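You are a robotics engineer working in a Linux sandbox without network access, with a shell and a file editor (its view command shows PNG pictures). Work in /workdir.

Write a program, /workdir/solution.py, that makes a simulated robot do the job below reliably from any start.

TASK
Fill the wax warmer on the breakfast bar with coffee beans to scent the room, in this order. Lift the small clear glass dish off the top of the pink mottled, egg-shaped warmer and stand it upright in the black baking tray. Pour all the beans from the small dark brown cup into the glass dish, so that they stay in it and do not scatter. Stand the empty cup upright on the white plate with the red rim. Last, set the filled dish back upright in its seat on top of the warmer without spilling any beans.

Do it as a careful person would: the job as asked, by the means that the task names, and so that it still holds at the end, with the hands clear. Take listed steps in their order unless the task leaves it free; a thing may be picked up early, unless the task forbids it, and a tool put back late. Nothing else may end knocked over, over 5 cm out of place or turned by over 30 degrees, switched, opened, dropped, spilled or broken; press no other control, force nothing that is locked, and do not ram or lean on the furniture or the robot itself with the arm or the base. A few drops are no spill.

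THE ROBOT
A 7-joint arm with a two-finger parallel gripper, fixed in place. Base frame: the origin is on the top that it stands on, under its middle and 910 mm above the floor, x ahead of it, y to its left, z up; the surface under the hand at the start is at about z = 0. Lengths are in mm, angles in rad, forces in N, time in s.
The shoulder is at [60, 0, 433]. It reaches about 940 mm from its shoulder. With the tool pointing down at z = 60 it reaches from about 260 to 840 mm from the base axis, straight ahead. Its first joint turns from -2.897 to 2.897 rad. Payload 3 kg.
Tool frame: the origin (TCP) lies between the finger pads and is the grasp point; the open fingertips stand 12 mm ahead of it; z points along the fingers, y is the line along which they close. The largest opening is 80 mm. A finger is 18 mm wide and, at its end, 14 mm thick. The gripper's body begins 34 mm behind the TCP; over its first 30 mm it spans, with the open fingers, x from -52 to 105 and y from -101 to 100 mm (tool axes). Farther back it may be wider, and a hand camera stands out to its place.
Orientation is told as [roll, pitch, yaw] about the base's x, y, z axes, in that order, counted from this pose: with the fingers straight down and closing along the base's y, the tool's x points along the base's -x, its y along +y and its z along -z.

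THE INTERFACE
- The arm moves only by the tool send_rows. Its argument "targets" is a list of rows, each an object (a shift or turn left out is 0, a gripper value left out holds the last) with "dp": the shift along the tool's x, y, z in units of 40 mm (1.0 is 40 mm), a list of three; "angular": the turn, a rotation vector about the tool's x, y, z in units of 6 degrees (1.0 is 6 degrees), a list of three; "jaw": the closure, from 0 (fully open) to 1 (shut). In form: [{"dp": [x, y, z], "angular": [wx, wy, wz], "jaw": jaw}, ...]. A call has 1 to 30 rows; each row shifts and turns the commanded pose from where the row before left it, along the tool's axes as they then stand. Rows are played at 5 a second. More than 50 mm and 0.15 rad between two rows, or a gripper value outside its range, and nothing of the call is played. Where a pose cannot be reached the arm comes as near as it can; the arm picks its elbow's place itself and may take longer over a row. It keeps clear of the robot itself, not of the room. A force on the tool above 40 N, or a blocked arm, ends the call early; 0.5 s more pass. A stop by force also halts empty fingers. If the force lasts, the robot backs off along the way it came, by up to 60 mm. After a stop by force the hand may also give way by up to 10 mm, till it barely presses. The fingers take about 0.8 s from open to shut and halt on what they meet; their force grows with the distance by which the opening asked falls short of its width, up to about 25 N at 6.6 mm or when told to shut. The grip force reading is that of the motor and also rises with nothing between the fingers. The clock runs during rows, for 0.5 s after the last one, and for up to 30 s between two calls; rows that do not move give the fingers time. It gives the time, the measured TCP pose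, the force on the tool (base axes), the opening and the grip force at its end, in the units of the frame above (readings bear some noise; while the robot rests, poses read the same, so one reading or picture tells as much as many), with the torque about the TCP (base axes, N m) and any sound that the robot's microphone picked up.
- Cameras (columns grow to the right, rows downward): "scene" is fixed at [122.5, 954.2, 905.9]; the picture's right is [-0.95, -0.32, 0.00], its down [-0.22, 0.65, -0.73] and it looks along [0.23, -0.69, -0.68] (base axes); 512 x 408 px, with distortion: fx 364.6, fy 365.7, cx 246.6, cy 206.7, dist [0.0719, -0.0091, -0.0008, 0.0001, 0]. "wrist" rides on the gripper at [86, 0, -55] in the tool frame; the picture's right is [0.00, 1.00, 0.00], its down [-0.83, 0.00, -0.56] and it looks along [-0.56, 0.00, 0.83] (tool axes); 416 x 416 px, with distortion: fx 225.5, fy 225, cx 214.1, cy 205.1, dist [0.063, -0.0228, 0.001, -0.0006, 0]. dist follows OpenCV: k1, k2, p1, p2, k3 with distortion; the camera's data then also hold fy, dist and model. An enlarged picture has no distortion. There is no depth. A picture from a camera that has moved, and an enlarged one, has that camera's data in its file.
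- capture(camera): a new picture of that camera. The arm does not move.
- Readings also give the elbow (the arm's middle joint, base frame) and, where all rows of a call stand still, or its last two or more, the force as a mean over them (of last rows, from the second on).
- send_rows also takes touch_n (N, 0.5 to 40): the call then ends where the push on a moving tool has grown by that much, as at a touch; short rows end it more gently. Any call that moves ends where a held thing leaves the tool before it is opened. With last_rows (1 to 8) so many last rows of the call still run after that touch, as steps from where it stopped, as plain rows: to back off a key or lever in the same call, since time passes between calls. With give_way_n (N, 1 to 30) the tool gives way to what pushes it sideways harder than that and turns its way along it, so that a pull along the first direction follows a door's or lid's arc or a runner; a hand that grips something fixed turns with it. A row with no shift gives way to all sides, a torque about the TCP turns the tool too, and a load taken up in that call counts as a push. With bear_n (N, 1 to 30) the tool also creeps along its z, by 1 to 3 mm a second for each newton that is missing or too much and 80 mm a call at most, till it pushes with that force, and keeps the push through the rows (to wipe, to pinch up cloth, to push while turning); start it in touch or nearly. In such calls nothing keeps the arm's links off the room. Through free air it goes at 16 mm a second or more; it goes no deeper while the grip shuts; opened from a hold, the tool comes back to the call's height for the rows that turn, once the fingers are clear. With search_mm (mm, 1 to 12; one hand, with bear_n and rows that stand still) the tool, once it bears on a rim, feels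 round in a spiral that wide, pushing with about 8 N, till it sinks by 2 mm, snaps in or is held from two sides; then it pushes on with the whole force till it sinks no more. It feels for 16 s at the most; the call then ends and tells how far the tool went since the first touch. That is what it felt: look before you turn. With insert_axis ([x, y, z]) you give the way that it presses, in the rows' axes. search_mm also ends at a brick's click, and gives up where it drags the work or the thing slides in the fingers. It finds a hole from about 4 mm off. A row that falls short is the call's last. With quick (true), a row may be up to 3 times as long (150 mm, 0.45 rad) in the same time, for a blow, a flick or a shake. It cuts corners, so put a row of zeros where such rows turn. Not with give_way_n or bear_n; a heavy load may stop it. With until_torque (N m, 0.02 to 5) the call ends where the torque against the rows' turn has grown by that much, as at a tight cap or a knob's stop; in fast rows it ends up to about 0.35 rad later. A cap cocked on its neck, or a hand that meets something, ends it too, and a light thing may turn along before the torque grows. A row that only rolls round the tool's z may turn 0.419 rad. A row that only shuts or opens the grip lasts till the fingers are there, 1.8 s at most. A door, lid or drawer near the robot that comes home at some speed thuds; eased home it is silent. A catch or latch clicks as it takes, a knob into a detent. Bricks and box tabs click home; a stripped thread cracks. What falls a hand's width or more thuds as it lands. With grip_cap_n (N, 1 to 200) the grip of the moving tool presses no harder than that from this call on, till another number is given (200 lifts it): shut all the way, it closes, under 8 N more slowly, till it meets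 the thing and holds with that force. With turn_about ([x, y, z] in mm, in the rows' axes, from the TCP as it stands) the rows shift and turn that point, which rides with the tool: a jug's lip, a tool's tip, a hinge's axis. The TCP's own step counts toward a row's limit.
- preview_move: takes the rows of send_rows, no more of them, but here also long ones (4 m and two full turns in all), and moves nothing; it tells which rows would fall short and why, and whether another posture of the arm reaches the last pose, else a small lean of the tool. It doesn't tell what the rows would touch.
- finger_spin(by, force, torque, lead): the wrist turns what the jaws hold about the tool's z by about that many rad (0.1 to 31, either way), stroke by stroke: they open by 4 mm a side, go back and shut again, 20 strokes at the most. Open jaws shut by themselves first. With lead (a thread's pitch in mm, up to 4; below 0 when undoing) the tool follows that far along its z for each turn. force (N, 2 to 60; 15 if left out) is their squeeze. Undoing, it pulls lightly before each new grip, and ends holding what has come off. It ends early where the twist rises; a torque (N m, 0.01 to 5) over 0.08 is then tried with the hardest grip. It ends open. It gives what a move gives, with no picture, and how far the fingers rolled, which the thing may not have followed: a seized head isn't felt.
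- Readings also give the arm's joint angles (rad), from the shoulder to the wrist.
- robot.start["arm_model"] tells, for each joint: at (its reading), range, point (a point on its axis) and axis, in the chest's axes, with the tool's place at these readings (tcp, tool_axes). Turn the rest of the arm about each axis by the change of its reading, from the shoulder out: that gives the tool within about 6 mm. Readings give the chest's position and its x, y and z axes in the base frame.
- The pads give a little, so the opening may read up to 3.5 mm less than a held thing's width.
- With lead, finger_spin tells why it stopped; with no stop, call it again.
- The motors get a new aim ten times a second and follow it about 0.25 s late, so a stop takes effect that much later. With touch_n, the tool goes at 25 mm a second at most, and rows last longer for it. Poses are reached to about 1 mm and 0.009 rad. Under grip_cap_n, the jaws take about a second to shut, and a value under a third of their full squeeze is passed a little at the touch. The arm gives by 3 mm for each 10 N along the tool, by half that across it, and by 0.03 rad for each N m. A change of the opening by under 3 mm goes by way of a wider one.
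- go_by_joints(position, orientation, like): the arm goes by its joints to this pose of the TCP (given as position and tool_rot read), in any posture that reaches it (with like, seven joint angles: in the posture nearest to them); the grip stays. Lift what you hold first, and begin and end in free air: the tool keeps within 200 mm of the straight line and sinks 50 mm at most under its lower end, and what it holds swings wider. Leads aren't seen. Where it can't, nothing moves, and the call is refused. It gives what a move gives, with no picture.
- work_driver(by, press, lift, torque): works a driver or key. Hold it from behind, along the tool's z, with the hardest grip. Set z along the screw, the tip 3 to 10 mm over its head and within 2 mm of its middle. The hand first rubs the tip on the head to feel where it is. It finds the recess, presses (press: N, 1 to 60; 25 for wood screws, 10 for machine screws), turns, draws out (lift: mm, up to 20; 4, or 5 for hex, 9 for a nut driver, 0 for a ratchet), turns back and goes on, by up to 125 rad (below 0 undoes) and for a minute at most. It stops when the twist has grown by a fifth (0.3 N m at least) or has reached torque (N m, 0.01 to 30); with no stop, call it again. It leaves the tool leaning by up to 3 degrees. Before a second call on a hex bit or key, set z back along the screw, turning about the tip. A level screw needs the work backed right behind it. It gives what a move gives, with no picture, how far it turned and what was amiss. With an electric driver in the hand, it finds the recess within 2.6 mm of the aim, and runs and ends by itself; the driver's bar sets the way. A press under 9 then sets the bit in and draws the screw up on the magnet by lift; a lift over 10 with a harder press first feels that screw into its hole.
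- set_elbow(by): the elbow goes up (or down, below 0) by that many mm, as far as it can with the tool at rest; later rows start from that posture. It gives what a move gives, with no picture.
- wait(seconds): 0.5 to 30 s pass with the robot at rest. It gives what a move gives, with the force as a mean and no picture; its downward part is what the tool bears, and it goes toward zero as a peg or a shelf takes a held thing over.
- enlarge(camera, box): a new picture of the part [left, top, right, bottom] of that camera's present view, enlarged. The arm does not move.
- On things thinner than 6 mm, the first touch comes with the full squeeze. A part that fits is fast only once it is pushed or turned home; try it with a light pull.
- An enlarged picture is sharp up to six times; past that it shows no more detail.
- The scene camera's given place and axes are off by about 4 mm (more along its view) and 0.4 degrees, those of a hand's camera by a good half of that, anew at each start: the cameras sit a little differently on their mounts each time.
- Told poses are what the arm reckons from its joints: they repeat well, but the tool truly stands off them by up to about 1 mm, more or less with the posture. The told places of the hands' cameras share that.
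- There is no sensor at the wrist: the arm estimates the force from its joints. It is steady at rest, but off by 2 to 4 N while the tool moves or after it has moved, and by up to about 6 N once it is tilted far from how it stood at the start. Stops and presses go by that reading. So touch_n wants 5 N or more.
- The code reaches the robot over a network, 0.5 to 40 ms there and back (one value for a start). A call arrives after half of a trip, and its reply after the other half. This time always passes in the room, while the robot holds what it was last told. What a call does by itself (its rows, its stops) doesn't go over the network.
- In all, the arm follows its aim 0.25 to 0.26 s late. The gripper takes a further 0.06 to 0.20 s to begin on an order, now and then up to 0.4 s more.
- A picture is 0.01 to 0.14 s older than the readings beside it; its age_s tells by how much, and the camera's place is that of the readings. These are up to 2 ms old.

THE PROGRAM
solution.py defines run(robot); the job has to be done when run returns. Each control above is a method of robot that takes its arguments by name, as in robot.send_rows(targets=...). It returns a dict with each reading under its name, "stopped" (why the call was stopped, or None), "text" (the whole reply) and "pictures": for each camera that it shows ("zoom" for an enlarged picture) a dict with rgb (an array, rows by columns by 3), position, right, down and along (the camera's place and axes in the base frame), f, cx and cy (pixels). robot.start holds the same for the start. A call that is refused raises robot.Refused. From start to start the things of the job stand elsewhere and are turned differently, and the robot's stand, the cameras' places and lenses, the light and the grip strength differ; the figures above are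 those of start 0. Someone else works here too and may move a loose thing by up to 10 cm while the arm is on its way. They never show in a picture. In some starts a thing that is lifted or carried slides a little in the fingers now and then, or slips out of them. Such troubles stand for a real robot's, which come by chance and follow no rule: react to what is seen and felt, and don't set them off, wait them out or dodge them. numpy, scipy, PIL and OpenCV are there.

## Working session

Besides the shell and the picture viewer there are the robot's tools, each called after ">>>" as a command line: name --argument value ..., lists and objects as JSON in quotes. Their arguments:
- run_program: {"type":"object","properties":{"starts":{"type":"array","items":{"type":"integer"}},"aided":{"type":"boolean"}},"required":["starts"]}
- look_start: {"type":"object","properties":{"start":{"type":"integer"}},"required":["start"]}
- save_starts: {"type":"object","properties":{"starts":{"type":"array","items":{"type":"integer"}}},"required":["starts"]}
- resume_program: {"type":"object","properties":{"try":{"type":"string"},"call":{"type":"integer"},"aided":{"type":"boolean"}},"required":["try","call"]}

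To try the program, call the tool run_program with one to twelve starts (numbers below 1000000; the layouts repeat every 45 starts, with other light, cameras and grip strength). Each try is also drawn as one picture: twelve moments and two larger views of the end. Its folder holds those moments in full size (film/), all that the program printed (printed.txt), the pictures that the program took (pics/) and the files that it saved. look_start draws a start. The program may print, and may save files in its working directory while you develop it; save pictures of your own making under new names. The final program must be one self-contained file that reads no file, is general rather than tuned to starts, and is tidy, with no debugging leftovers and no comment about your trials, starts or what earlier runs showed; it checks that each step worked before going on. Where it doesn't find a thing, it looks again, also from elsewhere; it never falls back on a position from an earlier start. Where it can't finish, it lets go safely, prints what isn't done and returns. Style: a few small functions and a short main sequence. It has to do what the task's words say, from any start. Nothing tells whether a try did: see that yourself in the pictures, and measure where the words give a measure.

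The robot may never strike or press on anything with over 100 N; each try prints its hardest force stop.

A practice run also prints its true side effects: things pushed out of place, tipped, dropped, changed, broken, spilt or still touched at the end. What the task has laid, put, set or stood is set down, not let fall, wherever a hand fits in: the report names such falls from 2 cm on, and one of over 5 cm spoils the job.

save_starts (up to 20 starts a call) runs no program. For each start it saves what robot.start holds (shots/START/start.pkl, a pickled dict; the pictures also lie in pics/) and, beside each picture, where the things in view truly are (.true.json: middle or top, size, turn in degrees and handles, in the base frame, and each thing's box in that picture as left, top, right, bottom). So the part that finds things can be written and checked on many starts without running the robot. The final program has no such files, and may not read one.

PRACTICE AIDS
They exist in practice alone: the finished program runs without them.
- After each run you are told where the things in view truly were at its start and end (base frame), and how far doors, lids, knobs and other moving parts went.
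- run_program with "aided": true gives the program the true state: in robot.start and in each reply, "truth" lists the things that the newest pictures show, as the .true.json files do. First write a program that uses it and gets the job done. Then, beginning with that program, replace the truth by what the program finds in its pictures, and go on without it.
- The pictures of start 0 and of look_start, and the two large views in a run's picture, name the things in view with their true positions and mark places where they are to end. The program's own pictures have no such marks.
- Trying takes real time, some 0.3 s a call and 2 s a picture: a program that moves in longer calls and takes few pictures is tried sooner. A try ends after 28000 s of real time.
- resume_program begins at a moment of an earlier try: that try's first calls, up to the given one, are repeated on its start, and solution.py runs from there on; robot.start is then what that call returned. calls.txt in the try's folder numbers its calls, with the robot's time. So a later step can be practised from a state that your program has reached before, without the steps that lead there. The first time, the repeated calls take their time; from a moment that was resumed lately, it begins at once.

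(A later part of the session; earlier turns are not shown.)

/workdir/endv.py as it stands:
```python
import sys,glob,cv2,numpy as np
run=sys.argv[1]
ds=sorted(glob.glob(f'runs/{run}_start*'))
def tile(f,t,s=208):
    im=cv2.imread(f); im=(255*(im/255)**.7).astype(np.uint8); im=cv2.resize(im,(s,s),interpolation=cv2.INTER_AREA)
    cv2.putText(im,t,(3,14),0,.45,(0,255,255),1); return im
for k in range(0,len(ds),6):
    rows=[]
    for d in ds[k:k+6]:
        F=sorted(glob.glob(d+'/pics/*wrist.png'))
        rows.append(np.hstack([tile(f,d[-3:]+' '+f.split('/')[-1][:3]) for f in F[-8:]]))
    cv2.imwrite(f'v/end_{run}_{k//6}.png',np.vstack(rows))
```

View /workdir/v/slip_027.png

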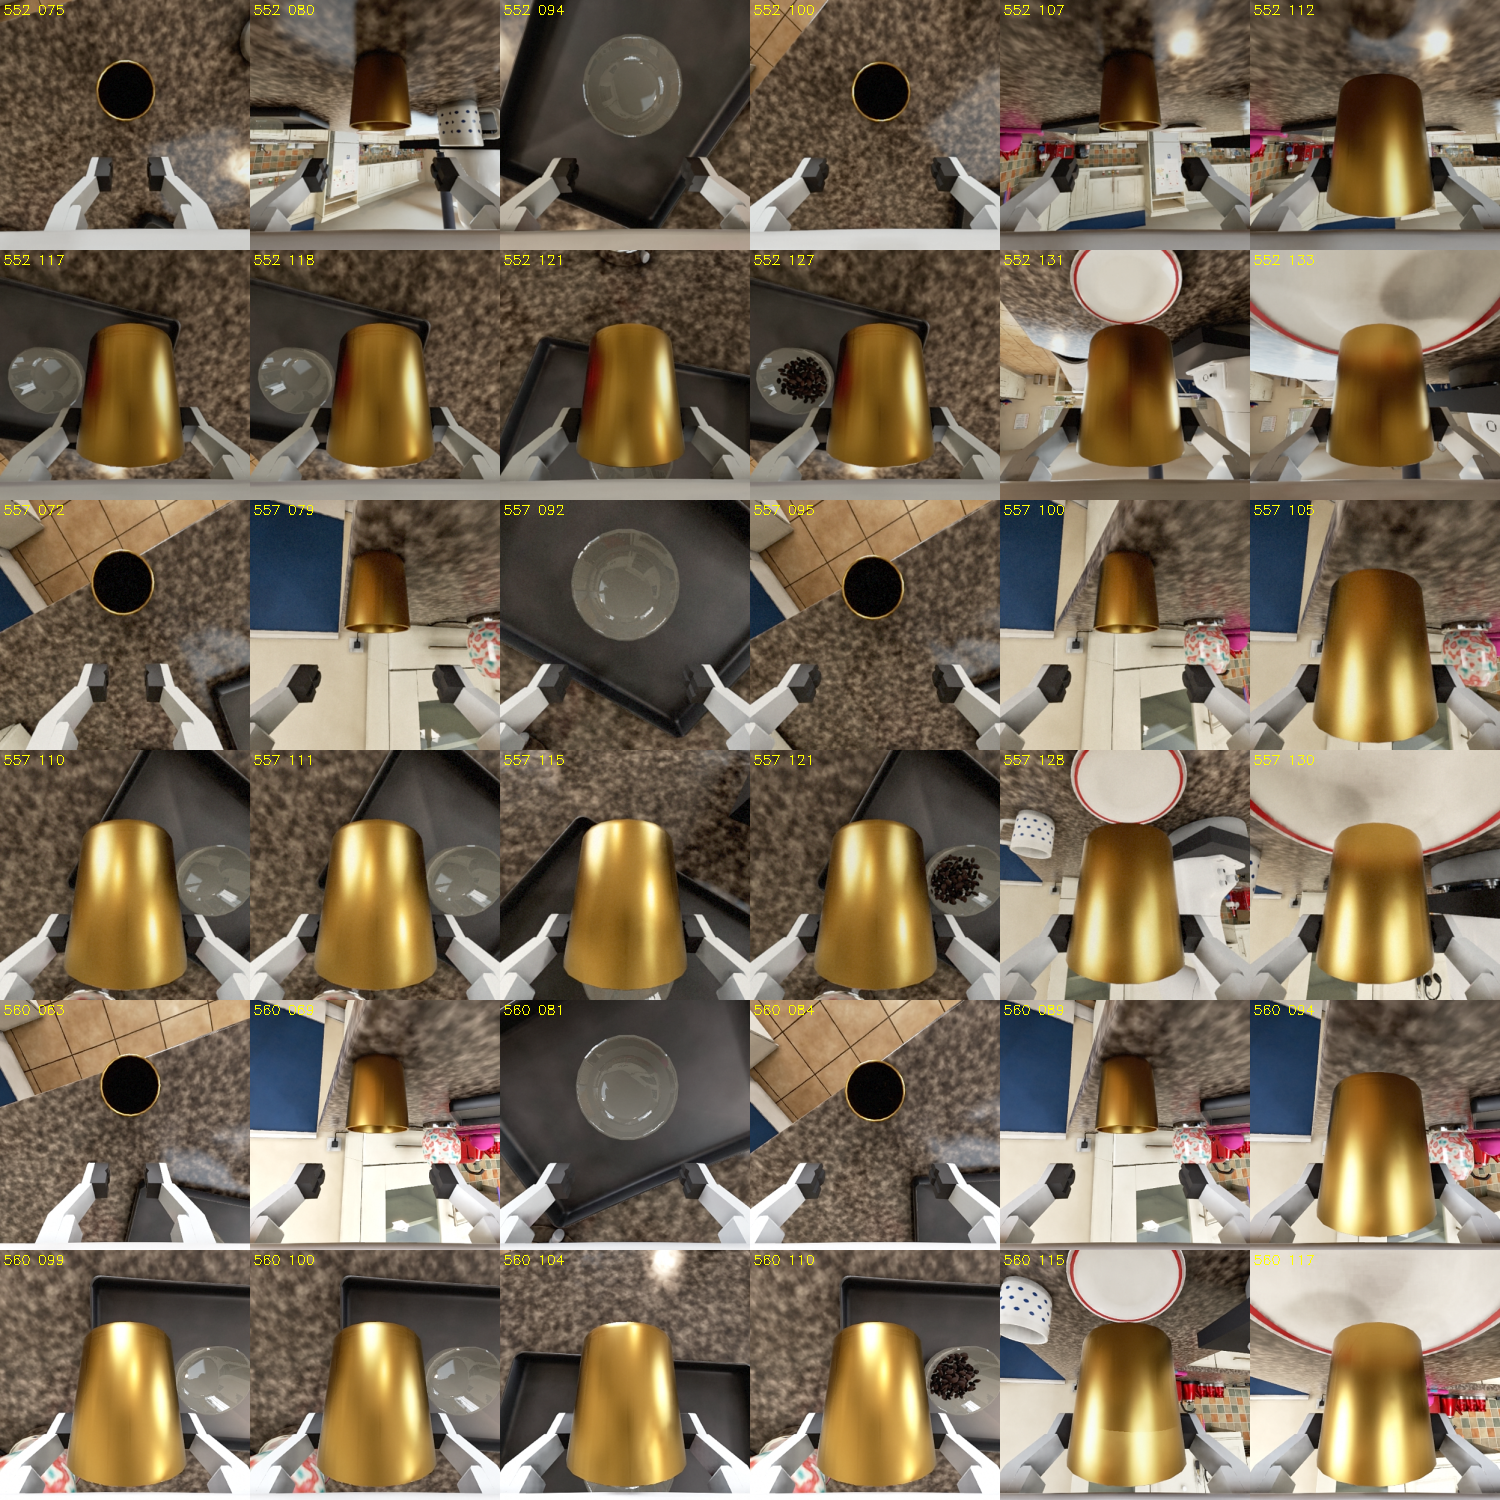

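View /workdir/v/end_027_0.png

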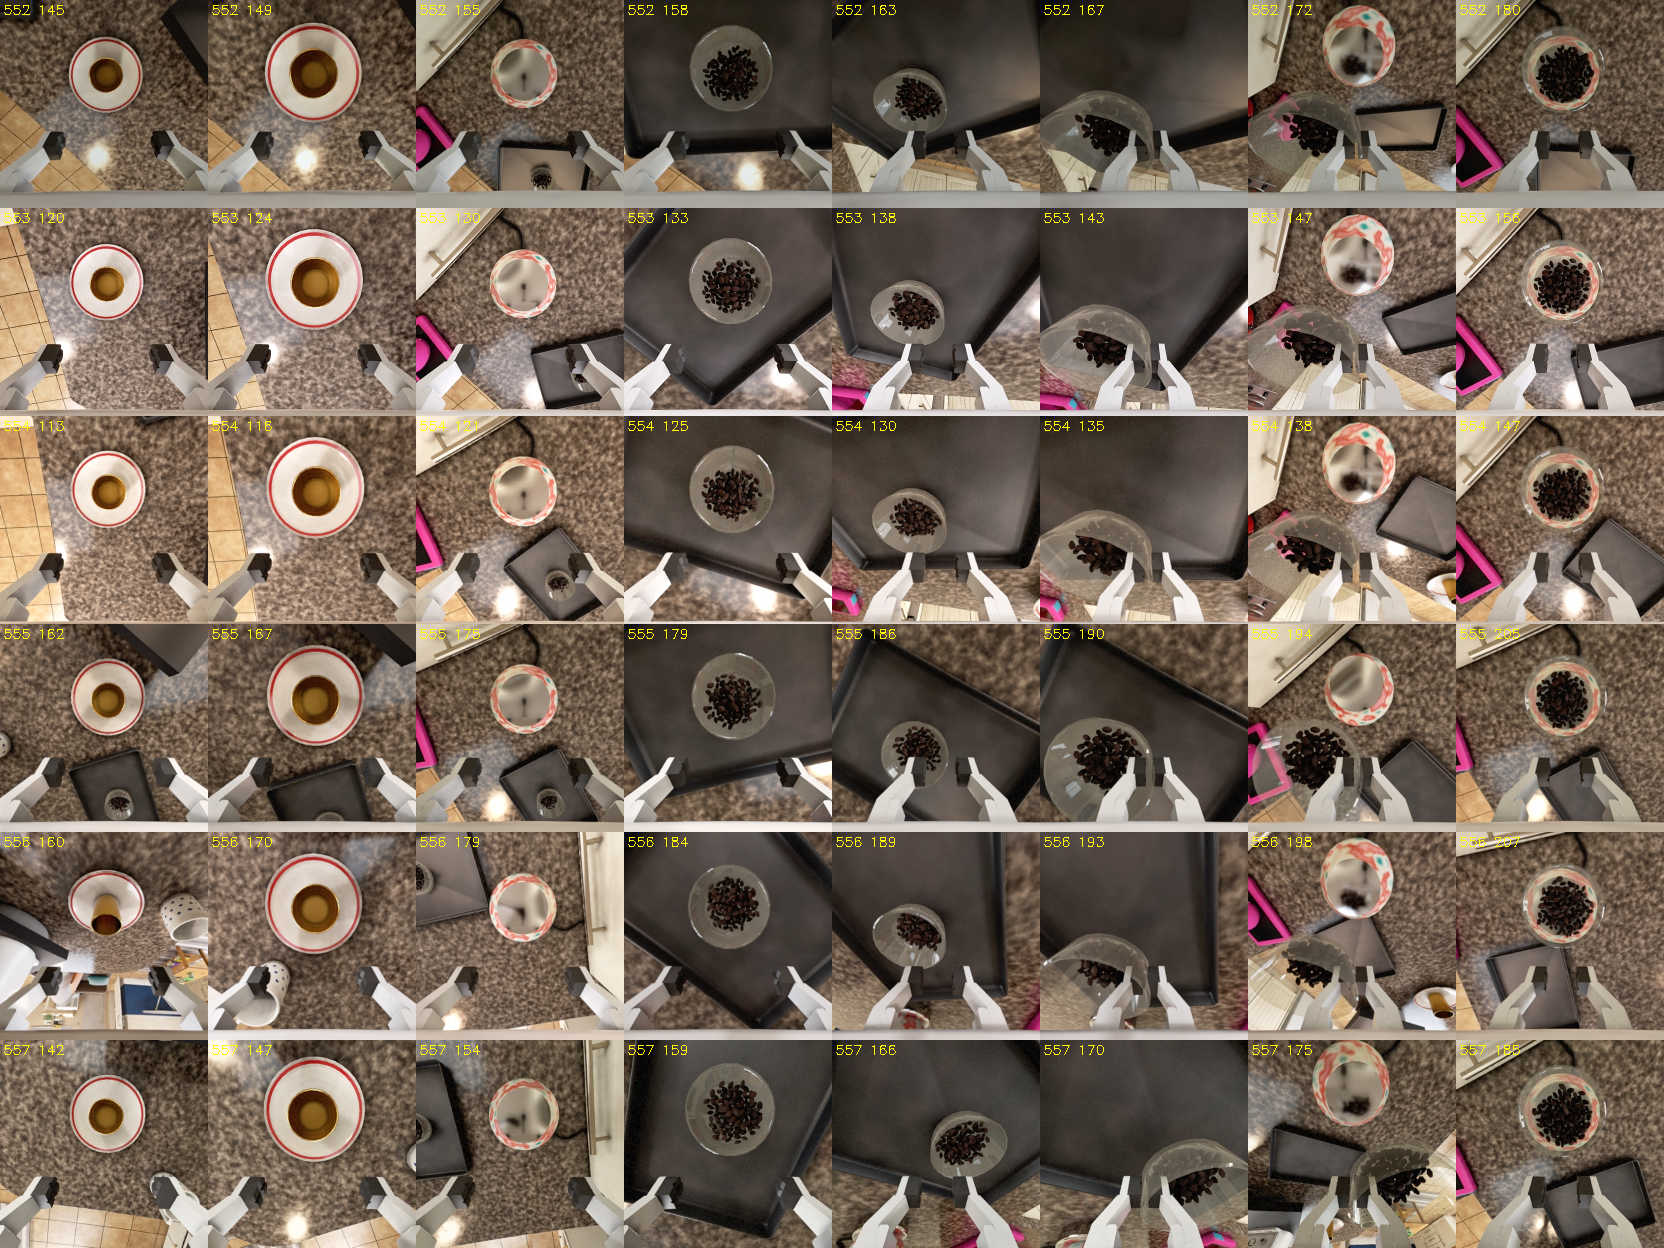

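View /workdir/v/end_027_1.png

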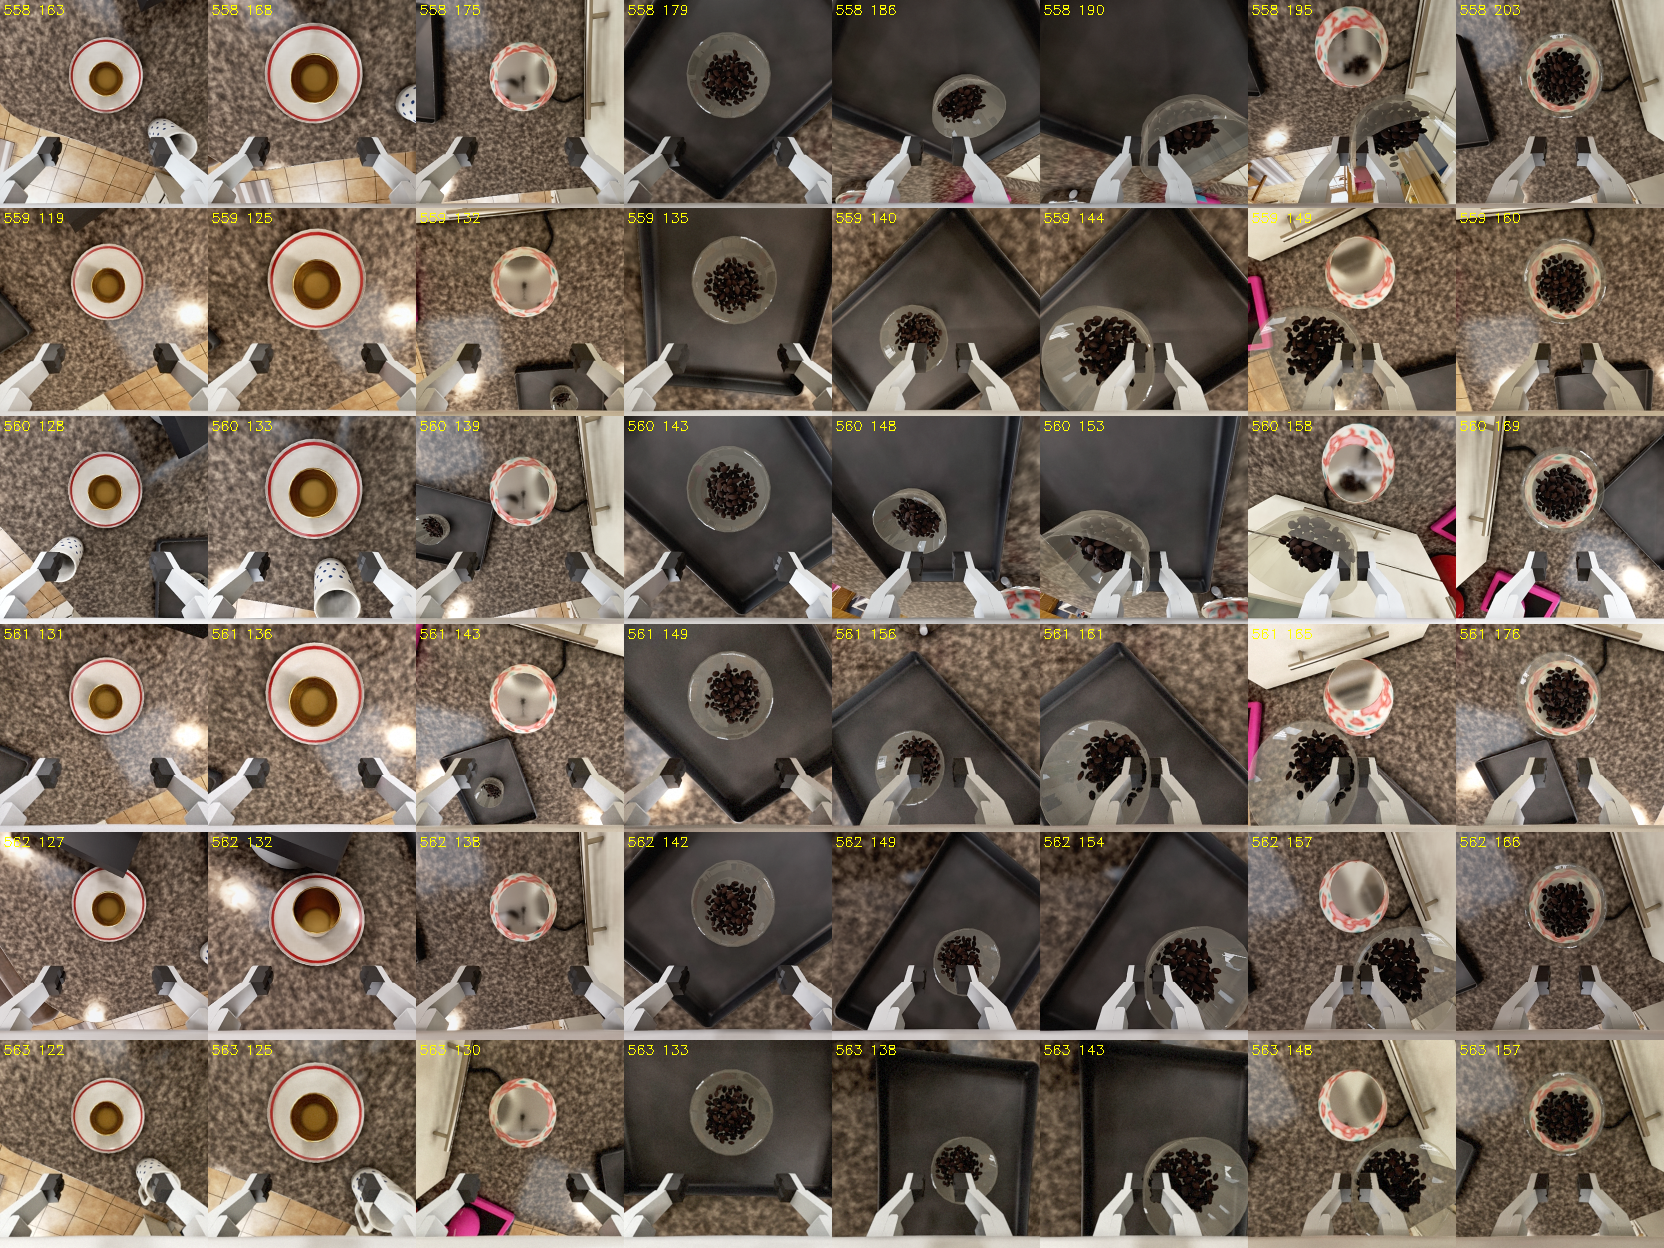

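>>> run_program --starts '[564,565,566,567,568,569,570,571,572,573,574,575]'

```text
start 564: the program ran to its end; ended at 256 s after 141 calls; force stops 0; side effects: none; picture: runs/028_start564/film.png
truly, at the start (base frame, mm): wax dish middle [749.0, 481.0, 185.0], turned -45.0 degrees; baking tray middle [486.0, 306.0, 13.0], turned 3.0 degrees; coffee bean cup middle [607.0, 43.0, 38.0], turned -55.0 degrees; side plate middle [279.0, -143.0, 12.0], turned 112.0 degrees
truly, at the end (base frame, mm): wax dish middle [749.0, 483.0, 185.0], turned -93.0 degrees; baking tray middle [486.0, 306.0, 13.0], turned 3.0 degrees; coffee bean cup middle [282.0, -143.0, 47.0], turned 163.0 degrees; side plate middle [279.0, -143.0, 12.0], turned 112.0 degrees
truly, parts that move: wax warmer button slides from 0 (shut) to 3 (open) mm: -0 at the start, -0 to -0 on the way, -0 at the end; odds and ends drawer slides from 0 (shut) to 220 (open) mm: 0 at the start, 0 to 0 on the way, 0 at the end
Done: the filled dish sits on the warmer and the empty cup stands on the plate.

start 565: the program ran to its end; ended at 249 s after 136 calls; force stops 0; side effects: none; picture: runs/028_start565/film.png
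truly, at the start (base frame, mm): wax dish middle [679.0, 410.0, 185.0], turned -45.0 degrees; baking tray middle [470.0, 216.0, 13.0], turned -10.0 degrees; coffee bean cup middle [648.0, 11.0, 38.0], turned 97.0 degrees; side plate middle [223.0, -210.0, 12.0], turned 110.0 degrees
truly, at the end (base frame, mm): wax dish middle [678.0, 411.0, 185.0], turned 140.0 degrees; baking tray middle [470.0, 216.0, 13.0], turned -10.0 degrees; coffee bean cup middle [223.0, -210.0, 47.0], turned 145.0 degrees; side plate middle [223.0, -210.0, 12.0], turned 110.0 degrees
truly, parts that move: wax warmer button slides from 0 (shut) to 3 (open) mm: -0 at the start, -0 to -0 on the way, -0 at the end; odds and ends drawer slides from 0 (shut) to 220 (open) mm: 0 at the start, 0 to 0 on the way, 0 at the end
Done: the filled dish sits on the warmer and the empty cup stands on the plate.

start 566: the program ran to its end; ended at 281 s after 149 calls; force stops 0; side effects: none; picture: runs/028_start566/film.png
truly, at the start (base frame, mm): wax dish middle [260.0, -820.0, 185.0], turned 180.0 degrees; baking tray middle [476.0, -393.0, 13.0], turned -79.0 degrees; coffee bean cup middle [27.0, -522.0, 38.0], turned 132.0 degrees; side plate middle [266.0, -25.0, 12.0], turned -47.0 degrees
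truly, at the end (base frame, mm): wax dish middle [258.0, -821.0, 185.0], turned -129.0 degrees; baking tray middle [476.0, -393.0, 13.0], turned -79.0 degrees; coffee bean cup middle [267.0, -22.0, 47.0], turned -51.0 degrees; side plate middle [266.0, -25.0, 12.0], turned -47.0 degrees
truly, parts that move: odds and ends drawer slides from 0 (shut) to 220 (open) mm: 0 at the start, 0 to 0 on the way, 0 at the end; wax warmer button slides from 0 (shut) to 3 (open) mm: -0 at the start, -0 to -0 on the way, -0 at the end
Done: the filled dish sits on the warmer and the empty cup stands on the plate.

start 567: the program ran to its end; ended at 236 s after 137 calls; force stops 0; side effects: none; picture: runs/028_start567/film.png
truly, at the start (base frame, mm): wax dish middle [537.0, 693.0, 185.0], turned -45.0 degrees; baking tray middle [293.0, 532.0, 13.0], turned 69.0 degrees; coffee bean cup middle [638.0, 399.0, 38.0], turned 129.0 degrees; side plate middle [42.0, 308.0, 12.0], turned 128.0 degrees
truly, at the end (base frame, mm): wax dish middle [537.0, 693.0, 185.0], turned -105.0 degrees; baking tray middle [293.0, 532.0, 13.0], turned 69.0 degrees; coffee bean cup middle [48.0, 308.0, 47.0], turned -98.0 degrees; side plate middle [42.0, 308.0, 12.0], turned 128.0 degrees
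truly, parts that move: wax warmer button slides from 0 (shut) to 3 (open) mm: -0 at the start, -0 to -0 on the way, -0 at the end; odds and ends drawer slides from 0 (shut) to 220 (open) mm: 0 at the start, 0 to 0 on the way, 0 at the end
Done: the filled dish sits on the warmer and the empty cup stands on the plate.

start 568: the program ran to its end; ended at 285 s after 164 calls; force stops 0; side effects: none; picture: runs/028_start568/film.png
truly, at the start (base frame, mm): wax dish middle [920.0, 260.0, 185.0], turned -90.0 degrees; baking tray middle [559.0, 291.0, 13.0], turned 63.0 degrees; coffee bean cup middle [464.0, 11.0, 38.0], turned -105.0 degrees; side plate middle [263.0, 260.0, 12.0], turned 84.0 degrees
truly, at the end (base frame, mm): wax dish middle [919.0, 262.0, 185.0], turned -171.0 degrees; baking tray middle [559.0, 291.0, 13.0], turned 63.0 degrees; coffee bean cup middle [265.0, 260.0, 47.0], turned -85.0 degrees; side plate middle [263.0, 260.0, 12.0], turned 84.0 degrees
truly, parts that move: wax warmer button slides from 0 (shut) to 3 (open) mm: -0 at the start, -0 to -0 on the way, -0 at the end; odds and ends drawer slides from 0 (shut) to 220 (open) mm: 0 at the start, 0 to 0 on the way, 0 at the end; glazed cupboard door turns from 0 (shut) to 100 (open) degrees: 0 at the start, 0 to 0 on the way, 0 at the end
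Done: the filled dish sits on the warmer and the empty cup stands on the plate.

start 569: the program ran to its end; ended at 296 s after 167 calls; force stops 0; side effects: none; picture: runs/028_start569/film.png
truly, at the start (base frame, mm): wax dish middle [749.0, 481.0, 185.0], turned -45.0 degrees; baking tray middle [272.0, 275.0, 13.0], turned 51.0 degrees; coffee bean cup middle [706.0, 344.0, 38.0], turned 87.0 degrees; side plate middle [290.0, -181.0, 12.0], turned -41.0 degrees
truly, at the end (base frame, mm): wax dish middle [749.0, 481.0, 185.0], turned -123.0 degrees; baking tray middle [272.0, 275.0, 13.0], turned 51.0 degrees; coffee bean cup middle [290.0, -184.0, 47.0], turned 126.0 degrees; side plate middle [290.0, -181.0, 12.0], turned -41.0 degrees
truly, parts that move: wax warmer button slides from 0 (shut) to 3 (open) mm: -0 at the start, -0 to -0 on the way, -0 at the end; odds and ends drawer slides from 0 (shut) to 220 (open) mm: 0 at the start, 0 to 0 on the way, 0 at the end
Trouble: the dish slid to the fingertips.
Done: the filled dish sits on the warmer and the empty cup stands on the plate.

start 570: the program ran to its end; ended at 284 s after 172 calls; force stops 0; side effects: none; picture: runs/028_start570/film.png
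truly, at the start (base frame, mm): wax dish middle [260.0, -820.0, 185.0], turned 180.0 degrees; baking tray middle [361.0, -484.0, 13.0], turned -81.0 degrees; coffee bean cup middle [-8.0, -669.0, 38.0], turned -117.0 degrees; side plate middle [431.0, -177.0, 12.0], turned 15.0 degrees
truly, at the end (base frame, mm): wax dish middle [260.0, -821.0, 185.0], turned 129.0 degrees; baking tray middle [361.0, -484.0, 13.0], turned -81.0 degrees; coffee bean cup middle [427.0, -179.0, 47.0], turned -30.0 degrees; side plate middle [431.0, -177.0, 12.0], turned 15.0 degrees
truly, parts that move: wax warmer button slides from 0 (shut) to 3 (open) mm: -0 at the start, -0 to -0 on the way, -0 at the end; odds and ends drawer slides from 0 (shut) to 220 (open) mm: 0 at the start, 0 to 0 on the way, 0 at the end
Trouble: the dish does not stand in the middle of the tray.
Done: the filled dish sits on the warmer and the empty cup stands on the plate.

start 571: the program ran to its end; ended at 245 s after 142 calls; force stops 0; side effects: none; picture: runs/028_start571/film.png
truly, at the start (base frame, mm): wax dish middle [643.0, 375.0, 185.0], turned -45.0 degrees; baking tray middle [451.0, 92.0, 13.0], turned -131.0 degrees; coffee bean cup middle [686.0, 7.0, 38.0], turned 71.0 degrees; side plate middle [164.0, -228.0, 12.0], turned 101.0 degrees
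truly, at the end (base frame, mm): wax dish middle [640.0, 375.0, 185.0], turned -33.0 degrees; baking tray middle [451.0, 92.0, 13.0], turned -131.0 degrees; coffee bean cup middle [164.0, -227.0, 47.0], turned 64.0 degrees; side plate middle [164.0, -228.0, 12.0], turned 101.0 degrees
truly, parts that move: wax warmer button slides from 0 (shut) to 3 (open) mm: -0 at the start, -0 to -0 on the way, -0 at the end; odds and ends drawer slides from 0 (shut) to 220 (open) mm: 0 at the start, 0 to 0 on the way, 0 at the end; glazed cupboard door turns from 0 (shut) to 100 (open) degrees: 0 at the start, 0 to 0 on the way, 0 at the end
Done: the filled dish sits on the warmer and the empty cup stands on the plate.

start 572: the program ran to its end; ended at 253 s after 138 calls; force stops 0; side effects: none; picture: runs/028_start572/film.png
truly, at the start (base frame, mm): wax dish middle [643.0, 375.0, 185.0], turned -45.0 degrees; baking tray middle [222.0, 218.0, 13.0], turned -64.0 degrees; coffee bean cup middle [551.0, 49.0, 38.0], turned -131.0 degrees; side plate middle [135.0, -240.0, 12.0], turned -127.0 degrees
truly, at the end (base frame, mm): wax dish middle [642.0, 373.0, 185.0], turned -148.0 degrees; baking tray middle [222.0, 218.0, 13.0], turned -64.0 degrees; coffee bean cup middle [137.0, -239.0, 47.0], turned -109.0 degrees; side plate middle [135.0, -240.0, 12.0], turned -127.0 degrees
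truly, parts that move: wax warmer button slides from 0 (shut) to 3 (open) mm: -0 at the start, -0 to -0 on the way, -0 at the end; odds and ends drawer slides from 0 (shut) to 220 (open) mm: 0 at the start, 0 to 0 on the way, 0 at the end
Done: the filled dish sits on the warmer and the empty cup stands on the plate.

start 573: the program ran to its end; ended at 305 s after 179 calls; force stops 0; side effects: none; picture: runs/028_start573/film.png
truly, at the start (base frame, mm): wax dish middle [679.0, 410.0, 185.0], turned -45.0 degrees; baking tray middle [240.0, 252.0, 13.0], turned -162.0 degrees; coffee bean cup middle [571.0, 4.0, 38.0], turned 30.0 degrees; side plate middle [222.0, -192.0, 12.0], turned 117.0 degrees
truly, at the end (base frame, mm): wax dish middle [679.0, 411.0, 185.0], turned -80.0 degrees; baking tray middle [240.0, 252.0, 13.0], turned -162.0 degrees; coffee bean cup middle [222.0, -193.0, 47.0], turned 25.0 degrees; side plate middle [222.0, -192.0, 12.0], turned 117.0 degrees
truly, parts that move: wax warmer button slides from 0 (shut) to 3 (open) mm: -0 at the start, -0 to -0 on the way, -0 at the end; odds and ends drawer slides from 0 (shut) to 220 (open) mm: 0 at the start, 0 to 0 on the way, 0 at the end
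Trouble: the dish does not stand in the middle of the tray.
Done: the filled dish sits on the warmer and the empty cup stands on the plate.

start 574: the program ran to its end; ended at 242 s after 134 calls; force stops 0; side effects: none; picture: runs/028_start574/film.png
truly, at the start (base frame, mm): wax dish middle [693.0, -396.0, 185.0], turned -135.0 degrees; baking tray middle [602.0, 22.0, 13.0], turned 56.0 degrees; coffee bean cup middle [332.0, -422.0, 38.0], turned 7.0 degrees; side plate middle [330.0, 156.0, 12.0], turned -179.0 degrees
truly, at the end (base frame, mm): wax dish middle [695.0, -395.0, 185.0], turned 171.0 degrees; baking tray middle [602.0, 22.0, 13.0], turned 56.0 degrees; coffee bean cup middle [330.0, 156.0, 47.0], turned 178.0 degrees; side plate middle [330.0, 156.0, 12.0], turned -179.0 degrees
truly, parts that move: odds and ends drawer slides from 0 (shut) to 220 (open) mm: 0 at the start, 0 to 0 on the way, 0 at the end; wax warmer button slides from 0 (shut) to 3 (open) mm: -0 at the start, -0 to -0 on the way, -0 at the end; lunch box cupboard door turns from 0 (shut) to 88 (open) degrees: 0 at the start, 0 to 0 on the way, 0 at the end; glazed cupboard door turns from 0 (shut) to 100 (open) degrees: 0 at the start, 0 to 0 on the way, 0 at the end
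Done: the filled dish sits on the warmer and the empty cup stands on the plate.

start 575: the program ran to its end; ended at 302 s after 164 calls; force stops 0; side effects: none; picture: runs/028_start575/film.png
truly, at the start (base frame, mm): wax dish middle [820.0, 260.0, 185.0], turned -90.0 degrees; baking tray middle [395.0, 473.0, 13.0], turned -96.0 degrees; coffee bean cup middle [397.0, 4.0, 38.0], turned -65.0 degrees; side plate middle [66.0, 389.0, 12.0], turned 145.0 degrees
truly, at the end (base frame, mm): wax dish middle [821.0, 259.0, 185.0], turned -34.0 degrees; baking tray middle [395.0, 473.0, 13.0], turned -96.0 degrees; coffee bean cup middle [62.0, 395.0, 47.0], turned 8.0 degrees; side plate middle [66.0, 389.0, 12.0], turned 145.0 degrees
truly, parts that move: wax warmer button slides from 0 (shut) to 3 (open) mm: -0 at the start, -0 to -0 on the way, -0 at the end; odds and ends drawer slides from 0 (shut) to 220 (open) mm: 0 at the start, 0 to 0 on the way, 0 at the end
Trouble: the cup slipped out of the fingers.
Done: the filled dish sits on the warmer and the empty cup stands on the plate.
```

```bash
cd /workdir && python3 endv.py 028
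python3 - <<'E'
import glob,cv2,numpy as np
for s in (568,569,575):
    F=sorted(glob.glob(f'/workdir/runs/028_start{s}/pics/*wrist.png'))[4:-8]
    print(s,len(F))
    r=[]
    for f in F:
        im=cv2.imread(f); im=(255*(im/255)**.7).astype(np.uint8); im=cv2.resize(im,(160,160),interpolation=cv2.INTER_AREA)
        cv2.putText(im,f'{s} '+f.split('/')[-1][:3],(3,14),0,.45,(0,255,255),1); r.append(im)
    while len(r)%10: r.append(r[0]*0)
    globals().setdefault('rows',[]).extend(np.hstack(r[i:i+10]) for i in range(0,len(r),10))
cv2.imwrite('/workdir/v/odd_028.png',np.vstack(rows))
E
```

```text
568 24
569 26
575 23
```

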